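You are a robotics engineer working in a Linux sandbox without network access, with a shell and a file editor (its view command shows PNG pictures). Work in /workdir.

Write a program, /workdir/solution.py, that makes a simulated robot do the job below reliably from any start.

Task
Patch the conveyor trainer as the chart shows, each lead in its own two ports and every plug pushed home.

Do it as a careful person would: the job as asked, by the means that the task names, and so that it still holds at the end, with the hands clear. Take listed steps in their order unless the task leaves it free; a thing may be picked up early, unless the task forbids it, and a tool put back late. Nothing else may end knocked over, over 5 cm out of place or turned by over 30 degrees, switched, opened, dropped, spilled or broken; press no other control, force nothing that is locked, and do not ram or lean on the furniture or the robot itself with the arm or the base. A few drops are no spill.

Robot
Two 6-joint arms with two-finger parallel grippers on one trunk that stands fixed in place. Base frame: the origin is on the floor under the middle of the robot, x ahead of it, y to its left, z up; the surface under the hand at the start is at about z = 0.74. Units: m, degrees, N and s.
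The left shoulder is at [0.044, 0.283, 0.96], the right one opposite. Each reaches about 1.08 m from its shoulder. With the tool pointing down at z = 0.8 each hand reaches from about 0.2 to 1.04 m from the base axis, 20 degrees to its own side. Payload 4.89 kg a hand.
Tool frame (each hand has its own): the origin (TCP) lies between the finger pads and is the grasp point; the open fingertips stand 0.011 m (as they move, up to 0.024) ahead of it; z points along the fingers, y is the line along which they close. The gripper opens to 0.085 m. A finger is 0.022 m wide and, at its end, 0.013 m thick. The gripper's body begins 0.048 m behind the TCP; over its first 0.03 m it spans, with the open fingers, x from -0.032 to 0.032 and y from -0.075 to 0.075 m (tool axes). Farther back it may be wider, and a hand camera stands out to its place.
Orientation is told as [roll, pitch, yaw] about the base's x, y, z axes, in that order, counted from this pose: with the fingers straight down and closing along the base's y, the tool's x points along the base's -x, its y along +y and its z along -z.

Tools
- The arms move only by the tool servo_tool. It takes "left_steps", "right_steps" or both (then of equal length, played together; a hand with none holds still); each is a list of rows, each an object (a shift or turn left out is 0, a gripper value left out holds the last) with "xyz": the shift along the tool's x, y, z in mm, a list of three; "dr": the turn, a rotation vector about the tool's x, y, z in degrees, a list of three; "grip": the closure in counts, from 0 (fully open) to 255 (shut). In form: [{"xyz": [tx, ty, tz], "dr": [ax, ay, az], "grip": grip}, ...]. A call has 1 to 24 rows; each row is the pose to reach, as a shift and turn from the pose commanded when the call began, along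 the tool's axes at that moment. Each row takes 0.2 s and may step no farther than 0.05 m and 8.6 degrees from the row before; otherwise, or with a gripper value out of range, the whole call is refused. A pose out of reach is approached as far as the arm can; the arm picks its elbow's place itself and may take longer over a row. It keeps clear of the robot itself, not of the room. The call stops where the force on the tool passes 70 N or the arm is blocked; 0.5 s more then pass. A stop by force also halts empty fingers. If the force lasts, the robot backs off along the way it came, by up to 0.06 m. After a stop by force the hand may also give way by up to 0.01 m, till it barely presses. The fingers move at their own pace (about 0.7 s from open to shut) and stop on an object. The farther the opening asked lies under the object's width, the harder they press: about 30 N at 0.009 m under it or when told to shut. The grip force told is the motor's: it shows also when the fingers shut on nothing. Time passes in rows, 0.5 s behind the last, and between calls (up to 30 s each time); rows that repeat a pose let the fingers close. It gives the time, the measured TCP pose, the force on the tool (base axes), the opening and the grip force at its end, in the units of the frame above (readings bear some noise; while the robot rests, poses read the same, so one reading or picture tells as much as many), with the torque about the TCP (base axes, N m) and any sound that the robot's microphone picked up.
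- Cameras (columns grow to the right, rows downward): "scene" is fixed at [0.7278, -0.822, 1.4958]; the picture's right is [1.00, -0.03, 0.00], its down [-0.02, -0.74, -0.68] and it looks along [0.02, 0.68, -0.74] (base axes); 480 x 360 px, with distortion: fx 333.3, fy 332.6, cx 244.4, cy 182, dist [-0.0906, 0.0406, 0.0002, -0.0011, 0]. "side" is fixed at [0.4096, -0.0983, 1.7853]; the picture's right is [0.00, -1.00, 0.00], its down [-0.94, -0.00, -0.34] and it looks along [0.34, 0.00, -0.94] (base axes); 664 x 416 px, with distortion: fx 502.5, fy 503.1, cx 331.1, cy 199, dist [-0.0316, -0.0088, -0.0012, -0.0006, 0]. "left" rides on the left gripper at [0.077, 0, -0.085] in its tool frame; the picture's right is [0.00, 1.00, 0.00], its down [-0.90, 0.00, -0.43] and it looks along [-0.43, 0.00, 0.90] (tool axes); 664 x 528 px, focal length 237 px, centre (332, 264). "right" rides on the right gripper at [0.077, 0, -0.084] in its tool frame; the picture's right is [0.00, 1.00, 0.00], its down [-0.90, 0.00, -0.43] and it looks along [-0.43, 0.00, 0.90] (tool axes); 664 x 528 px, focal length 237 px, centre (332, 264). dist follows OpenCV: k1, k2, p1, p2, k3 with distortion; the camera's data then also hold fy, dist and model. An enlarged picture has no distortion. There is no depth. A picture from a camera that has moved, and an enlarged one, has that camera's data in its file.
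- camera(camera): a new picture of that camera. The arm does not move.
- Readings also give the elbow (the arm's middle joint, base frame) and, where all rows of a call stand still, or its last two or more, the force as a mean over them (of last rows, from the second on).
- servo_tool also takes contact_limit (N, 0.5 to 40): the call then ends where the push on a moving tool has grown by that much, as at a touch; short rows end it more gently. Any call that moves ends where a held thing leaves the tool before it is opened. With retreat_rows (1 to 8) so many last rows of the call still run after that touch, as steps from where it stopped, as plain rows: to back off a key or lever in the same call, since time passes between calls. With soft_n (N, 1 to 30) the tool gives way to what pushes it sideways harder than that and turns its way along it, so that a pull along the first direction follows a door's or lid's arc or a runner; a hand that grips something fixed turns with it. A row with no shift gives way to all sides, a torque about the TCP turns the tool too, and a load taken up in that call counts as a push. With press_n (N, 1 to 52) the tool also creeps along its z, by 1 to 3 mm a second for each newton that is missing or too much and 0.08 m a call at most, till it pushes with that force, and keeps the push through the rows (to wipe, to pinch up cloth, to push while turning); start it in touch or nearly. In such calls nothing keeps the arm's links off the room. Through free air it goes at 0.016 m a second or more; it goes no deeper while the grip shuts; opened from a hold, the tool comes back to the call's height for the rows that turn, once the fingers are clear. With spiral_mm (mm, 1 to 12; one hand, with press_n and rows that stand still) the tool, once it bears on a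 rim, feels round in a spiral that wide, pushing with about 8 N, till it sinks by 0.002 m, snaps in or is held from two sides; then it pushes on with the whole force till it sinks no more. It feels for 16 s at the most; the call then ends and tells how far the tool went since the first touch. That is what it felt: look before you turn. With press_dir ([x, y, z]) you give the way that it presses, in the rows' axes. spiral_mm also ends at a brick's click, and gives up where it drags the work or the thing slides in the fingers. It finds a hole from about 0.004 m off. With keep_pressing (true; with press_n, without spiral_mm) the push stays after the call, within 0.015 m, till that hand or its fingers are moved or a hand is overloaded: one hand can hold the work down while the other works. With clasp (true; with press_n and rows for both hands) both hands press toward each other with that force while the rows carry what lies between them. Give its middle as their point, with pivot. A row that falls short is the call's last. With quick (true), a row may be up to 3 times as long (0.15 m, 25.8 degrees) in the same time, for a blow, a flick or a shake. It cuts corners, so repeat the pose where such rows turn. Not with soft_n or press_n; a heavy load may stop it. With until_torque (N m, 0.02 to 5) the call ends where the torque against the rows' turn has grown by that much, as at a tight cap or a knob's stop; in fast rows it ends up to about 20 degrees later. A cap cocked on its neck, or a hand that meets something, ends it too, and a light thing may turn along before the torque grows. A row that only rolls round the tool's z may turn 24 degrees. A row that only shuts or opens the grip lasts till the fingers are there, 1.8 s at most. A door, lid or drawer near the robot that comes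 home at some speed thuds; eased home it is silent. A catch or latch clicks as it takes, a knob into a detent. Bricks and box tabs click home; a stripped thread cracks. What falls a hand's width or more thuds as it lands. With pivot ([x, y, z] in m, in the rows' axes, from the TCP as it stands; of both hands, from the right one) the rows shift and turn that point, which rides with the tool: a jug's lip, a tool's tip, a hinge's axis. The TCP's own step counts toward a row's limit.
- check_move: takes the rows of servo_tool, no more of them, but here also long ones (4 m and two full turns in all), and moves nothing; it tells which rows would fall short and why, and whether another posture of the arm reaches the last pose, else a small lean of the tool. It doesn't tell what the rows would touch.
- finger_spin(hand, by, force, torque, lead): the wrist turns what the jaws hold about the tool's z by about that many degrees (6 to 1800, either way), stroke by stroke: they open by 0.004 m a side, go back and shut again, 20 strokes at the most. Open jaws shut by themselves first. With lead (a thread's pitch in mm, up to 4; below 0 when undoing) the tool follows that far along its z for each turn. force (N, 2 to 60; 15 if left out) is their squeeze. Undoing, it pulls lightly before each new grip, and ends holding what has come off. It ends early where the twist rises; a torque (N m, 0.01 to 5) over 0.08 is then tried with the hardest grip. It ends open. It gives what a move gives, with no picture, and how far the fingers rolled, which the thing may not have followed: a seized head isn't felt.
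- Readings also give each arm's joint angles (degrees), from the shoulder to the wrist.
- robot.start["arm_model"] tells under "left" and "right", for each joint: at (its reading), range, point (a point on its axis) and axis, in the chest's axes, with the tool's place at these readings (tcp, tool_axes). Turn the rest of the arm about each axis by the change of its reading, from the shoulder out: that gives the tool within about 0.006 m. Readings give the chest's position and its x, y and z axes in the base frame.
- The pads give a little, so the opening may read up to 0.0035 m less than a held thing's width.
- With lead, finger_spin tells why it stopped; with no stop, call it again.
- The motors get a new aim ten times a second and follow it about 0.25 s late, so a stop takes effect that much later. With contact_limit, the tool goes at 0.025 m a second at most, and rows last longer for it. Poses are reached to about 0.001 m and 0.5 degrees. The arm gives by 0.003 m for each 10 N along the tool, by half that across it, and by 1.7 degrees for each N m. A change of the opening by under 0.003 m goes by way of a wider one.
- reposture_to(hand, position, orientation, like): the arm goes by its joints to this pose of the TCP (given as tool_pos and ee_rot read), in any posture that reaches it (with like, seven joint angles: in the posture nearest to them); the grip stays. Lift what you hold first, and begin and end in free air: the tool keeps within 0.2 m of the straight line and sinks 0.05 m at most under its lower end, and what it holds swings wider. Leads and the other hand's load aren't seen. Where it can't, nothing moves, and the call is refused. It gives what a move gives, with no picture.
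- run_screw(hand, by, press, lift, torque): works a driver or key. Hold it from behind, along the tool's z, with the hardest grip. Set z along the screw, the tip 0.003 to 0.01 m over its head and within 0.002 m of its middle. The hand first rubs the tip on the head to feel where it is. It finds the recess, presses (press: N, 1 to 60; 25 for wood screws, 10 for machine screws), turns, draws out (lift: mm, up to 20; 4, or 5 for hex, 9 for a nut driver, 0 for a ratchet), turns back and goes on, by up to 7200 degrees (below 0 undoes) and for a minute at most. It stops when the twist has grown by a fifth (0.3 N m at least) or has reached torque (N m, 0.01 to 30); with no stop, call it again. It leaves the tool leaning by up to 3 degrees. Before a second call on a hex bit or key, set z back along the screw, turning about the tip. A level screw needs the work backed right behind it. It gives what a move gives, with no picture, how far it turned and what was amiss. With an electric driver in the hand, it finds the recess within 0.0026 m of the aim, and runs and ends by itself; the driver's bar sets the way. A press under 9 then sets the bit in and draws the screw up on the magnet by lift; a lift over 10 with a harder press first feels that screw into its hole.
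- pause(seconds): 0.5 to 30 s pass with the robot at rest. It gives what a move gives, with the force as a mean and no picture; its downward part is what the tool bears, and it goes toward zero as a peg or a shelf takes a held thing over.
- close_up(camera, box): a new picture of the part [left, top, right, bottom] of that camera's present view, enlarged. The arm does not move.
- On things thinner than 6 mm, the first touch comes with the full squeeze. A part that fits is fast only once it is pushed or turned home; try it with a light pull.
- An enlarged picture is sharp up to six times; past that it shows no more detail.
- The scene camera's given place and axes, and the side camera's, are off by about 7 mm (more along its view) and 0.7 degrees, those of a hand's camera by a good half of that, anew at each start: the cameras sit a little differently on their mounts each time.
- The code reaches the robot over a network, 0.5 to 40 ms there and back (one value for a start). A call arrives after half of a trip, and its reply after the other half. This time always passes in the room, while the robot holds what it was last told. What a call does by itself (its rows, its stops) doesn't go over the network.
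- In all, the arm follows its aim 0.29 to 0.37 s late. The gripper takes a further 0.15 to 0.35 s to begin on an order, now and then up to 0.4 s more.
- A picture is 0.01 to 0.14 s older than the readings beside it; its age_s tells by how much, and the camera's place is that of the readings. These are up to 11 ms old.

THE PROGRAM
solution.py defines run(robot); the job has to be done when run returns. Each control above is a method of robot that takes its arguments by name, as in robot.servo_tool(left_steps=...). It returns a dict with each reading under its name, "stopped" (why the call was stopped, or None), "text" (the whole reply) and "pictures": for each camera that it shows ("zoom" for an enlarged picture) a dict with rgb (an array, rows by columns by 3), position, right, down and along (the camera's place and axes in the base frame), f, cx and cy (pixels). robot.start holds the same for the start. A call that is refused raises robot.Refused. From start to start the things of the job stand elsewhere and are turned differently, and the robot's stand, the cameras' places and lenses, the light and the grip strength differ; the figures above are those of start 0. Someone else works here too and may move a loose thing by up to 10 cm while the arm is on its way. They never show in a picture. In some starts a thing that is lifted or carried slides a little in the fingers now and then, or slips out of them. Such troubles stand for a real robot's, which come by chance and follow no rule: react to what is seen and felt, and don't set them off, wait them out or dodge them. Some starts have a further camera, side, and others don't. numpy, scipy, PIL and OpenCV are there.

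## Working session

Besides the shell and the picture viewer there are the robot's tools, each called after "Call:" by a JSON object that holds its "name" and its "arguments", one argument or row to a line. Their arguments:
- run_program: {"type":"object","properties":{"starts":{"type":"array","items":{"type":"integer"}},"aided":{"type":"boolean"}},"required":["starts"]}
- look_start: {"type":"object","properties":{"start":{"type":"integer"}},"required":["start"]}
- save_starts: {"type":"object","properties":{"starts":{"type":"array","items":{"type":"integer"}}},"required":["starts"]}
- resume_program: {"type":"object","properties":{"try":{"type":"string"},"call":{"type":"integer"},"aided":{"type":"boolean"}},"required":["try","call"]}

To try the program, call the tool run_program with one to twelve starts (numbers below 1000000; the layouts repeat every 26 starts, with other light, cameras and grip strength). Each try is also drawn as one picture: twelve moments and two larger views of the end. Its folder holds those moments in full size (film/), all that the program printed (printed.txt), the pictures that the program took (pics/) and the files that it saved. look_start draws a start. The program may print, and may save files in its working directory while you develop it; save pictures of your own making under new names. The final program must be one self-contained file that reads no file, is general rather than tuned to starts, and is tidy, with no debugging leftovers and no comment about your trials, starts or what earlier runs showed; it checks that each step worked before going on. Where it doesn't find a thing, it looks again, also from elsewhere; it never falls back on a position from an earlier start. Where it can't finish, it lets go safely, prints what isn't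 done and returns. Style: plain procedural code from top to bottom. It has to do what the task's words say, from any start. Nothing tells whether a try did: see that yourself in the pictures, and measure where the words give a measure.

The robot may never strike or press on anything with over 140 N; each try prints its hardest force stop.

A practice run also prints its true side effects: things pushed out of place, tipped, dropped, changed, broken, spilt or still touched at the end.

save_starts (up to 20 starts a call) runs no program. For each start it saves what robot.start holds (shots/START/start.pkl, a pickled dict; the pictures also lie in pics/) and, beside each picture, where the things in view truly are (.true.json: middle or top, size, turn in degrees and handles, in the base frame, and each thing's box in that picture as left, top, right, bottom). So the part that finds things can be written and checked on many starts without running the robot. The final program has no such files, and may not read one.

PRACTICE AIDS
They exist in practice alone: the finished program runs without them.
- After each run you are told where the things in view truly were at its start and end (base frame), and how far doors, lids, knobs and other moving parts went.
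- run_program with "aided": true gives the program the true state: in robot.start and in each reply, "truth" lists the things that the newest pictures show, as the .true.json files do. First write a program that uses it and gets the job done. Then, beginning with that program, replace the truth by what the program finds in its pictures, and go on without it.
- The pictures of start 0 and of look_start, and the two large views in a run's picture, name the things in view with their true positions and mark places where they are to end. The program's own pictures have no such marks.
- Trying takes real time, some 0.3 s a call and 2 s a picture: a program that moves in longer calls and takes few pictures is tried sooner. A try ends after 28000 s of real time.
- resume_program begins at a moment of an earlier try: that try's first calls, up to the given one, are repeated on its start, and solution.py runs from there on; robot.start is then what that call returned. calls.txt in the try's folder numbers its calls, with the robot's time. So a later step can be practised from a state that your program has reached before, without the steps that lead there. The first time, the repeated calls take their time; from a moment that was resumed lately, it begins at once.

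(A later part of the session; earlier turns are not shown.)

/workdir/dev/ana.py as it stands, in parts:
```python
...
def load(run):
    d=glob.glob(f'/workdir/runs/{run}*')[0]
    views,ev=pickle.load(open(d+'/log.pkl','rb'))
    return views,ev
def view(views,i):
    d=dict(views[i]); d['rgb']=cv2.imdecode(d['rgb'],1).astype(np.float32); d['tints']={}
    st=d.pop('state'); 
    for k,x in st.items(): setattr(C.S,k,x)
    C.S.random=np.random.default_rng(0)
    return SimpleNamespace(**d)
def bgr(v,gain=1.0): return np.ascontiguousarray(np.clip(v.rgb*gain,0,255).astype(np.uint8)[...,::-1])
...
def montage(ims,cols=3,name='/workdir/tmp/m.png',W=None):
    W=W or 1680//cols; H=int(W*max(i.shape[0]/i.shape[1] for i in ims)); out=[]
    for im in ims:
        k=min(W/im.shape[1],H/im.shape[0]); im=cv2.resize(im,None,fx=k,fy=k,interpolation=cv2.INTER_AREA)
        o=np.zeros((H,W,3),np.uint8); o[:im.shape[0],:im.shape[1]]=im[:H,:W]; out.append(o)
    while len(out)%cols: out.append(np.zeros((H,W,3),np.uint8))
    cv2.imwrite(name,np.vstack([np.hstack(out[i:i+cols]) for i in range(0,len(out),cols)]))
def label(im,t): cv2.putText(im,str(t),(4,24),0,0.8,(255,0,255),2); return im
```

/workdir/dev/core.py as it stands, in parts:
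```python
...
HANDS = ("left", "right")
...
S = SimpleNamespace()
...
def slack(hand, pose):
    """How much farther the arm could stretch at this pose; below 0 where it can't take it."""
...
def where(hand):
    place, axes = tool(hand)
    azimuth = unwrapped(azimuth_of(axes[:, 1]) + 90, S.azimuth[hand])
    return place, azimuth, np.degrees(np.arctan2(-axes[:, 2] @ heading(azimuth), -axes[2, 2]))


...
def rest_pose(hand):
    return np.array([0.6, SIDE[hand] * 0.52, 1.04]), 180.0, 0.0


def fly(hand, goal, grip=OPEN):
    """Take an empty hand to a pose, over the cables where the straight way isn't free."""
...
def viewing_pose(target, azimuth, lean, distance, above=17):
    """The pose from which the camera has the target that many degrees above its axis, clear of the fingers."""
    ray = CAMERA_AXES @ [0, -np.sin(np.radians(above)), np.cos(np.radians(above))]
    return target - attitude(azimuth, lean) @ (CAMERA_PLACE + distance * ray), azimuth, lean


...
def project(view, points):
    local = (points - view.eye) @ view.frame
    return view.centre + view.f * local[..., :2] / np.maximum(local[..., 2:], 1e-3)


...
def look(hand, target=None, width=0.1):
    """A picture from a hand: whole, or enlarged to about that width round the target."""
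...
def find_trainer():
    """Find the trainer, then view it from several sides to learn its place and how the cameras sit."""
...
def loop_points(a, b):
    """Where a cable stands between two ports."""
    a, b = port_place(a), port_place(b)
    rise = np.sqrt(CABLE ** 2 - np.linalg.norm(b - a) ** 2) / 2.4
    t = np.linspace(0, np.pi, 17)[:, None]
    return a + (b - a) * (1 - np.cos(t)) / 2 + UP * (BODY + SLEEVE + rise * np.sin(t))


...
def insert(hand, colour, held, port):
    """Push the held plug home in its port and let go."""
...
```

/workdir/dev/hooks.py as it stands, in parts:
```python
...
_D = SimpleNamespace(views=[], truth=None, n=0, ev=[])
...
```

```bash
cd /workdir; cut -c1-200 runs/013_start2/printed.txt | head -120
```

```text
adjust 0.045 [10, 9, 10, 10, 10, 10, 10, 9] [ 0.8399 -0.1006  0.7753] 0.19 {'left': array([ 0.4, -3.7, -1.7,  0.3, -1.2,  6.1]), 'right': array([ 1.1, -3.5, -2.7, -3. , -3.8,  5.9])}
== white call 20 t 32.8
  measure v11 left white c=[0.723 0.296 0.745] az=85 tilt=89.9 s=1.00 [1.0, 1.0]  | err [ 0.   0.1 -1.1] tilt 90
  pick v13 call 29 left angle 40 az 85 cost 0.01 direct True crowd 0.0
   [34 t=59.6] ['stopped in row 4 (left hand): TOUCH']
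  picked firm True w 0.0121
  landing [ 0.666 -0.164] bearing 190.0 180
  held v14 white s=0.14 ports 0.93 0.89  | err [ 0.1  0.  -1.3] tilt 2 | d [1.1 0.  0.5] ang 40.1->41.6 shift [-1.1 -0.3 -0.4] az 115
   [47 t=86.2] ['the left went: [-0.0004, 0.0006, -0.0065]', 'heard: snap', 'stopped in row 4 (left hand): SANK']
  depth 13.7
== white call 49 t 90.0
  measure v18 right white c=[ 0.682 -0.162  0.748] az=146 tilt=77.6 s=0.94 [0.99, 0.94]  | err [ 1.3 -0.7 -0.5] tilt 78
  pick v20 call 58 right angle 50 az 146 cost 0.03 direct True crowd 0.0
  picked firm True w 0.0118
  held v21 white s=0.27 ports 0.90 0.67  | err [ 0.5 -0.1 -0.9] tilt 1 | d [1.2 0.  0.9] ang 50.3->51.8 shift [ 0.2 -1.   0.1] az 185
   [73 t=134.8] ['the right went: [-0.0008, -0.0001, -0.0064]', 'heard: snap', 'stopped in row 4 (right hand): SANK']
  depth 13.0
== green call 75 t 138.4
  measure v25 left green c=[0.66  0.183 0.745] az=90 tilt=90.0 s=0.89 [0.89, 0.89]  | err [-0.  0. -1.] tilt 90
  measure v27 left green c=[ 0.66  -0.114  0.745] az=270 tilt=90.4 s=0.89 [0.89, 0.89]  | err [ 0.3 -0.3 -0.9] tilt 90
  pick v29 call 88 left angle 40 az 90 cost 1.51 direct True crowd 1.5
   [93 t=165.0] ['stopped in row 4 (left hand): TOUCH']
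  picked firm True w 0.0121
  landing [ 0.669 -0.136] bearing 190.0 190
  held v30 green s=0.22 ports 0.93 0.88  | err [-0.1 -0.3 -1.1] tilt 1 | d [ 0.6  0.  -0.8] ang 40.1->41.3 shift [-0.5 -0.  -0.4] az 115
   [105 t=190.4] ['the left went: [-0.0006, 0.0009, -0.0066]', 'heard: snap', 'stopped in row 4 (left hand): SANK']
  depth 13.2
== green call 107 t 194.0
  measure v34 right green c=[ 0.695 -0.191  0.749] az=174 tilt=70.4 s=0.84 [0.89, 0.84]  | err [-0.7 -0.9 -1.4] tilt 70
  pick v36 call 116 right angle 50 az 174 cost 1.53 direct True crowd 1.5
  picked firm True w 0.0129
  held v37 green s=0.31 ports 0.92 0.70  | err [-0.  -0.4 -0.4] tilt 0 | d [ 0.7  0.  -4. ] ang 50.0->50.8 shift [0.1 0.1 0.3] az 185
   [131 t=238.7] ['the right went: [-0.0007, 0.0, -0.0065]', 'heard: snap', 'stopped in row 4 (right hand): SANK']
  depth 11.9
== red call 133 t 242.1
  measure v41 right red c=[ 0.64  -0.049  0.745] az=84 tilt=90.4 s=0.89 [0.89, 0.89]  | err [-0.   0.2 -1. ] tilt 90
  measure v43 right red c=[ 0.66  -0.342  0.745] az=275 tilt=90.7 s=0.89 [0.89, 0.89]  | err [ 0.5  0.8 -0.9] tilt 90
  pick v45 call 146 right angle 40 az 84 cost 1.54 direct True crowd 1.5
   [151 t=268.3] ['stopped in row 4 (right hand): TOUCH']
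  picked firm True w 0.012
  landing [ 0.669 -0.193] bearing 185.0 170
   [154 t=273.3] ['heard: thud', 'stopped in row 9 (right hand): the held thing left the tool']
setback: the right hand did not arrive (stopped in row 9 (right hand): the held thing left the tool; the commanded pose is now the measured one)
== red call 155 t 276.9
  measure v48 right red c=[ 0.657 -0.345  0.745] az=277 tilt=90.3 s=0.89 [0.89, 0.89]  | err [ 1.3  0.2 -0.9] tilt 90
  pick v50 call 164 right angle 40 az 277 cost 1.54 direct True crowd 1.5
   [169 t=303.0] ['stopped in row 4 (right hand): TOUCH']
  picked firm True w 0.0118
  landing [ 0.667 -0.211] bearing 185.0 175
  held v51 red s=0.17 ports 0.92 0.35  | err [ 1.1  1.1 -0.7] tilt 1 | d [-0.3  0.   1.7] ang 40.1->39.4 shift [0.  0.3 0.6] az 245
   [181 t=330.9] ['the right went: [-0.0003, 0.0004, -0.0142]', 'heard: snap', 'stopped in row 4 (right hand): SANK']
  depth 13.0
== red call 183 t 334.5
  measure v55 right red c=[ 0.675 -0.258  0.75 ] az=207 tilt=67.8 s=0.88 [0.88, 0.89]  | err [-0.1  1.3 -2.3] tilt 67
  pick v57 call 192 right angle 50 az 207 cost 1.53 direct True crowd 1.5
   [197 t=360.2] ['stopped in row 4 (right hand): TOUCH']
setback: the fingers met something 7 mm short of the red plug
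== red call 200 t 365.9
  measure v60 right red c=[ 0.676 -0.259  0.752] az=214 tilt=76.8 s=0.88 [0.89, 0.88]  | err [ 0.   0.4 -0.3] tilt 76
  pick v62 call 209 right angle 50 az 214 cost 1.93 direct True crowd 1.5
   [214 t=388.0] ['stopped in row 4 (right hand): TOUCH']
setback: the fingers met something 7 mm short of the red plug
== red call 217 t 393.6
  measure v65 right red c=[ 0.677 -0.258  0.752] az=214 tilt=76.7 s=0.87 [0.89, 0.87]  | err [0.6 0.8 0.4] tilt 76
  pick v67 call 226 right angle 50 az 214 cost 2.33 direct True crowd 1.5
   [231 t=416.6] ['stopped in row 4 (right hand): TOUCH']
  picked firm False w 0.012
  LAY DOWN call 234
   [237 t=426.4] ['stopped in row 5 (right hand): TOUCH']
== red call 239 t 429.9
  measure v70 right red c=[ 0.694 -0.166  0.749] az=159 tilt=71.2 s=0.88 [0.89, 0.88]  | err [-0.2 -0.2 -1.3] tilt 70
  pick v72 call 248 right angle 50 az 159 cost 1.93 direct True crowd 1.5
  picked firm True w 0.0127
  held v73 red s=0.30 ports 0.94 0.76  | err [ 0.4  0.  -0.6] tilt 1 | d [-0.6  0.  -1. ] ang 49.8->51.0 shift [-0.1 -0.3 -0.4] az 185
   [263 t=471.9] ['the right went: [-0.001, 0.0, -0.0065]', 'heard: snap', 'stopped in row 4 (right hand): SANK']
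  depth 13.3
== yellow call 265 t 475.5
  measure v77 left yellow c=[ 0.606 -0.108  0.745] az=267 tilt=90.4 s=0.89 [0.89, 0.89]  | err [ 0.4 -0.3 -1.1] tilt 90
  measure v79 left yellow c=[0.622 0.189 0.745] az=87 tilt=90.4 s=0.89 [0.89, 0.89]  | err [-0.5  0.1 -0.9] tilt 90
  pick v81 call 278 left angle 40 az 267 cost 1.51 direct True crowd 1.5
   [283 t=503.0] ['stopped in row 4 (left hand): TOUCH']
  picked firm True w 0.0118
  landing [ 0.669 -0.072] bearing 190.0 190
  held v82 yellow s=0.28 ports 0.92 0.88  | err [-0.3 -1.2 -0.8] tilt 0 | d [-0.1  0.   0.2] ang 40.2->40.0 shift [ 0.  -0.5  0.8] az 115
   [296 t=531.7] ['the left went: [-0.0002, 0.0007, -0.0065]', 'heard: snap', 'stopped in row 4 (left hand): SANK']
  depth 13.0
== yellow call 298 t 535.4
  measure v86 right yellow c=[ 0.67  -0.082  0.748] az=168 tilt=77.2 s=0.87 [0.89, 0.87]  | err [ 1.1  0.9 -1.5] tilt 77
  pick v88 call 307 right angle 50 az 168 cost 1.53 direct True crowd 1.5
  picked firm True w 0.0121
  held v89 yellow s=0.21 ports 0.92 0.70  | err [-0.8 -0.6 -0.1] tilt 1 | d [ 0.3  0.  -0.7] ang 49.6->50.9 shift [-0.5  0.1 -1.2] az 185
   [322 t=578.2] ['the right went: [-0.0006, -0.0003, -0.0061]', 'heard: snap', 'stopped in row 4 (right hand): SANK']
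  depth 13.8
== blue call 324 t 581.8
  measure v93 right blue c=[ 0.678 -0.226  0.745] az=94 tilt=90.3 s=0.89 [0.89, 0.89]  | err [ 0.8 -0.3 -0.9] tilt 90
  measure v95 right blue c=[ 0.709 -0.521  0.745] az=279 tilt=90.3 s=0.89 [0.89, 0.89]  | err [ 0.4  0.2 -0.9] tilt 90
  pick v97 call 337 right angle 35 az 279 cost 1.8 direct True crowd 1.37
   [342 t=607.4] ['stopped in row 4 (right hand): TOUCH']
  picked firm True w 0.0117
  landing [0.888 0.232] bearing 85.0 85
   [346 t=620.5] ['right hand out of reach, approached as far as the arm can: row 20 (row 20: joint 3 at its end (1 is at the shoulder); short by 0.014 m and 1.0 degrees']
seated 8 real 547 cpu 50
Traceback (most recent call last):
  File "solution.py", line 1144, in run
    try: _run(_Rob(robot))
         ~~~~^^^^^^^^^^^^^
  File "solution.py", line 1073, in run
    patch_end(colour, again)
    ~~~~~~~~~^^^^^^^^^^^^^^^
  File "solution.py", line 1110, in g
    r = f(*a, **k)
  File "solution.py", line 1022, in patch_end
    carry(plan.hand, colour, held, port)
    ~~~~~^^^^^^^^^^^^^^^^^^^^^^^^^^^^^^^
  File "solution.py", line 913, in carry
    hang_over(hand, held, landing_place(colour, port, bearing), azimuth)
```

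View /workdir/runs/013_start2/film.png

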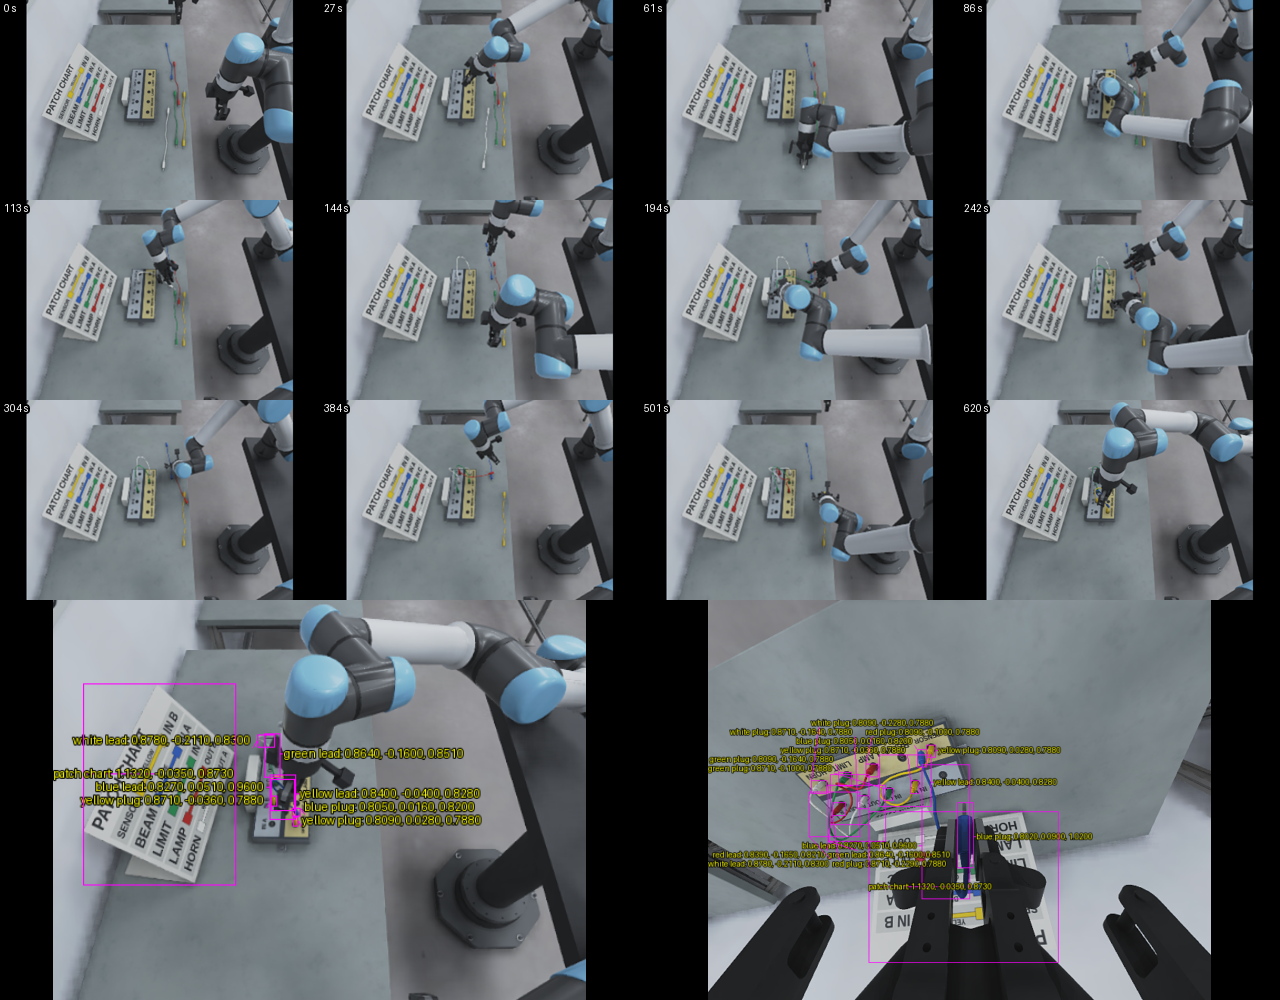

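```bash
cd /workdir && cat > tmp/a.py <<'EOF'
import sys; sys.path.insert(0,'/workdir/dev')
from ana import *
views,ev=load('013')
ims=[]
for i in [91,92,51,52,55,57,73,74,89]:
    v=view(views,i); im=bgr(v,1.4)
    if v.f<300:
        for ports in C.S.chart.values():
            if all(p in C.S.seated for p in ports):
                for q in C.project(v,C.loop_points(*ports)): cv2.circle(im,(int(q[0]),int(q[1])),1,(255,0,255),-1)
        c=C.project(v,C.S.box+[0,0,0.04]).astype(int); im=cv2.resize(im[max(c[1]-110,0):c[1]+110,max(c[0]-138,0):c[0]+138],(664,528),interpolation=cv2.INTER_CUBIC)
    ims.append(label(im,i))
montage(ims)
EOF
python3 tmp/a.py
```

```text
(no output)
```

View /workdir/tmp/m.png

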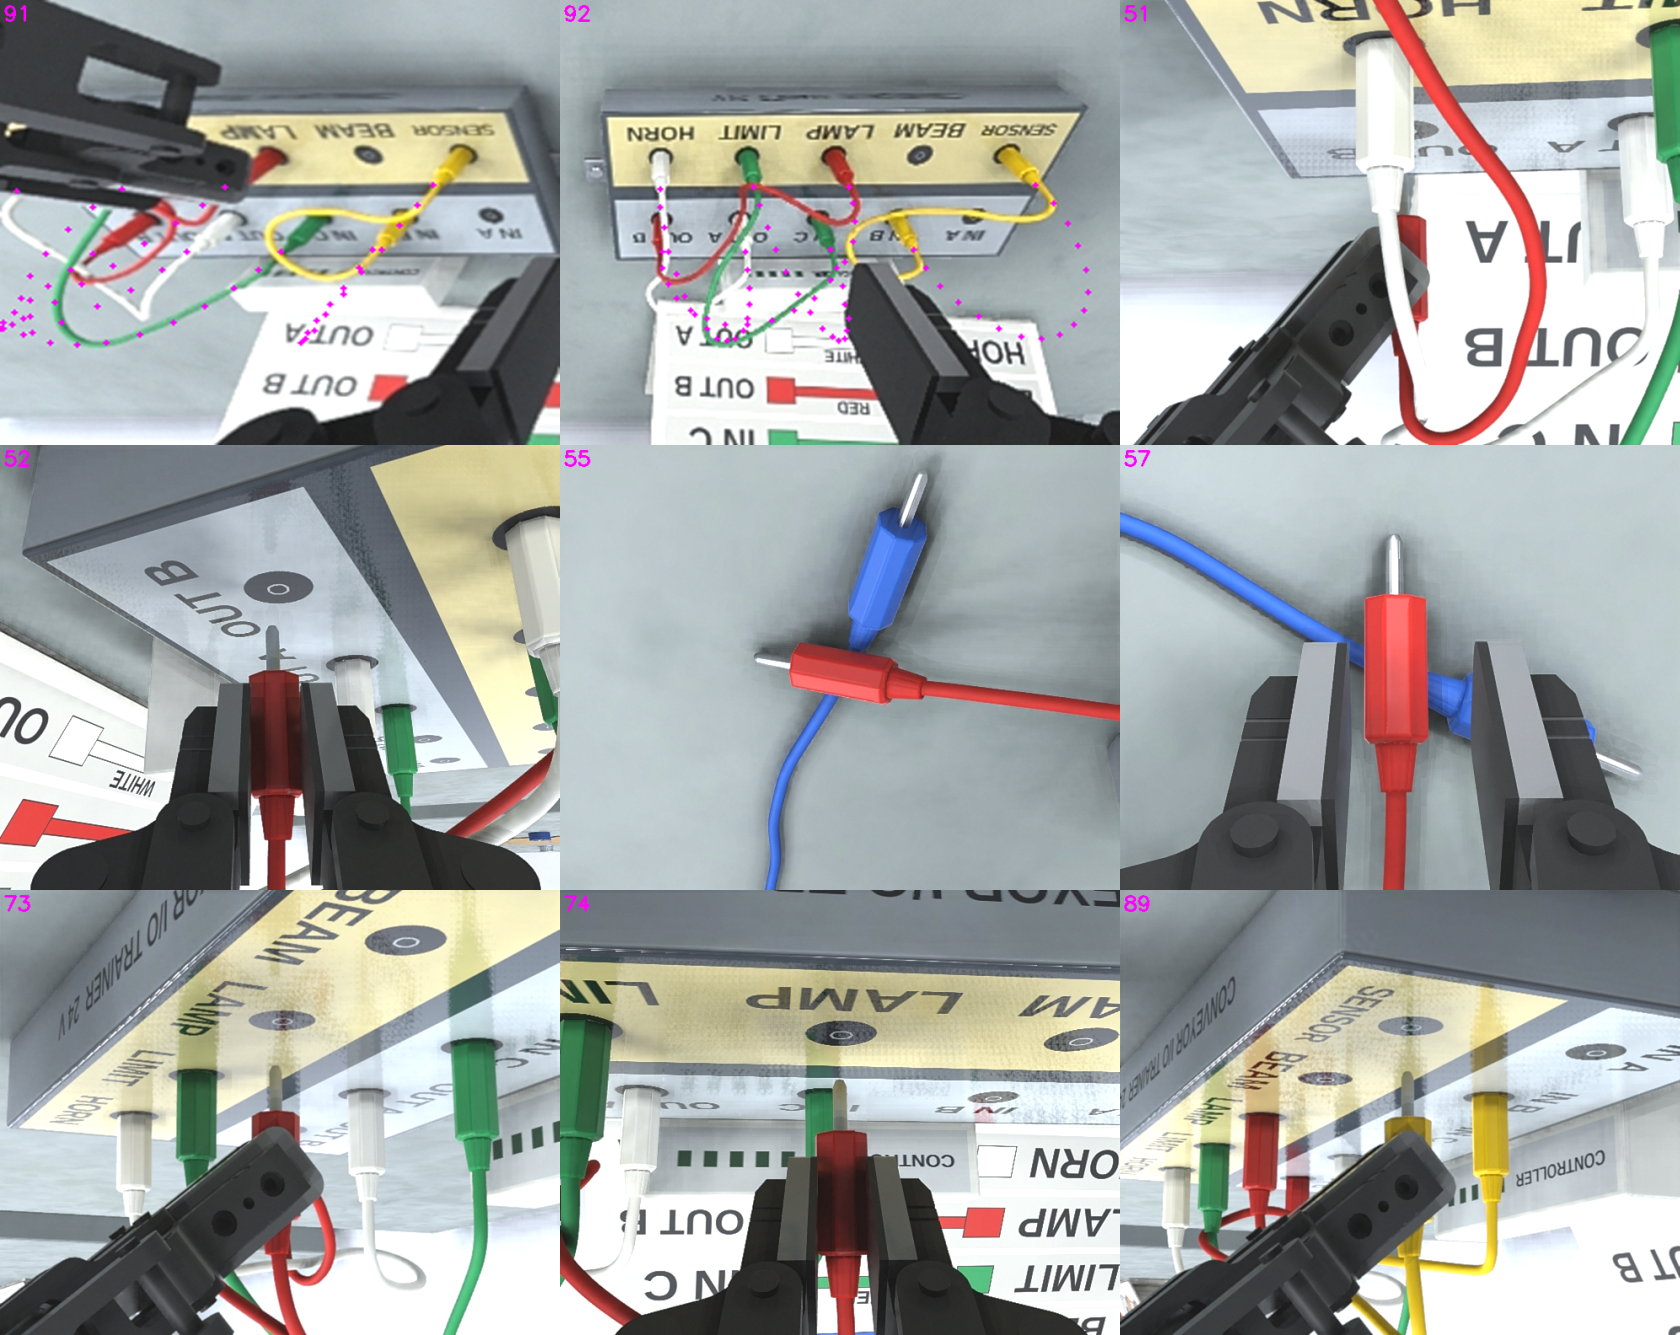

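```bash
cd /workdir && cat dev/core.py > solution.py && cat dev/hooks.py >> solution.py && cat >> solution.py <<'EOF'
def _run(robot):
    S.robot, S.reading, S.random = robot, robot.start, np.random.default_rng(0)
    S.table, S.box, S.held, S.seated, S.failures, S.chart = 0.74, None, None, {}, [], {}
    S.azimuth = dict.fromkeys(HANDS, 180.0)
    S.mount = {hand: np.zeros(6) for hand in HANDS}
    S.balance = {hand: np.ones(3, np.float32) for hand in HANDS}
    S.lens = {hand: dict(f=p["f"], centre=np.array([p["cx"], p["cy"]]), size=np.array(p["rgb"].shape[1::-1]))
              for hand, p in robot.start["pictures"].items() if hand in HANDS}
    find_trainer()
    hand = max(HANDS, key=lambda h: np.linalg.norm(where(h)[0] - rest_pose(h)[0]))
    target = S.box + S.box_axes @ [0.25, 0, 0.09]
    pose = viewing_pose(target, 180, 40, 0.45, 16)
    print(hand, slack(hand, pose), pose, fly(hand, pose))
    look(hand)
    look(hand, target, 0.75)
    print([t for t in _D.truth if 'chart' in t['name']])
EOF
```

```text
(no output)
```

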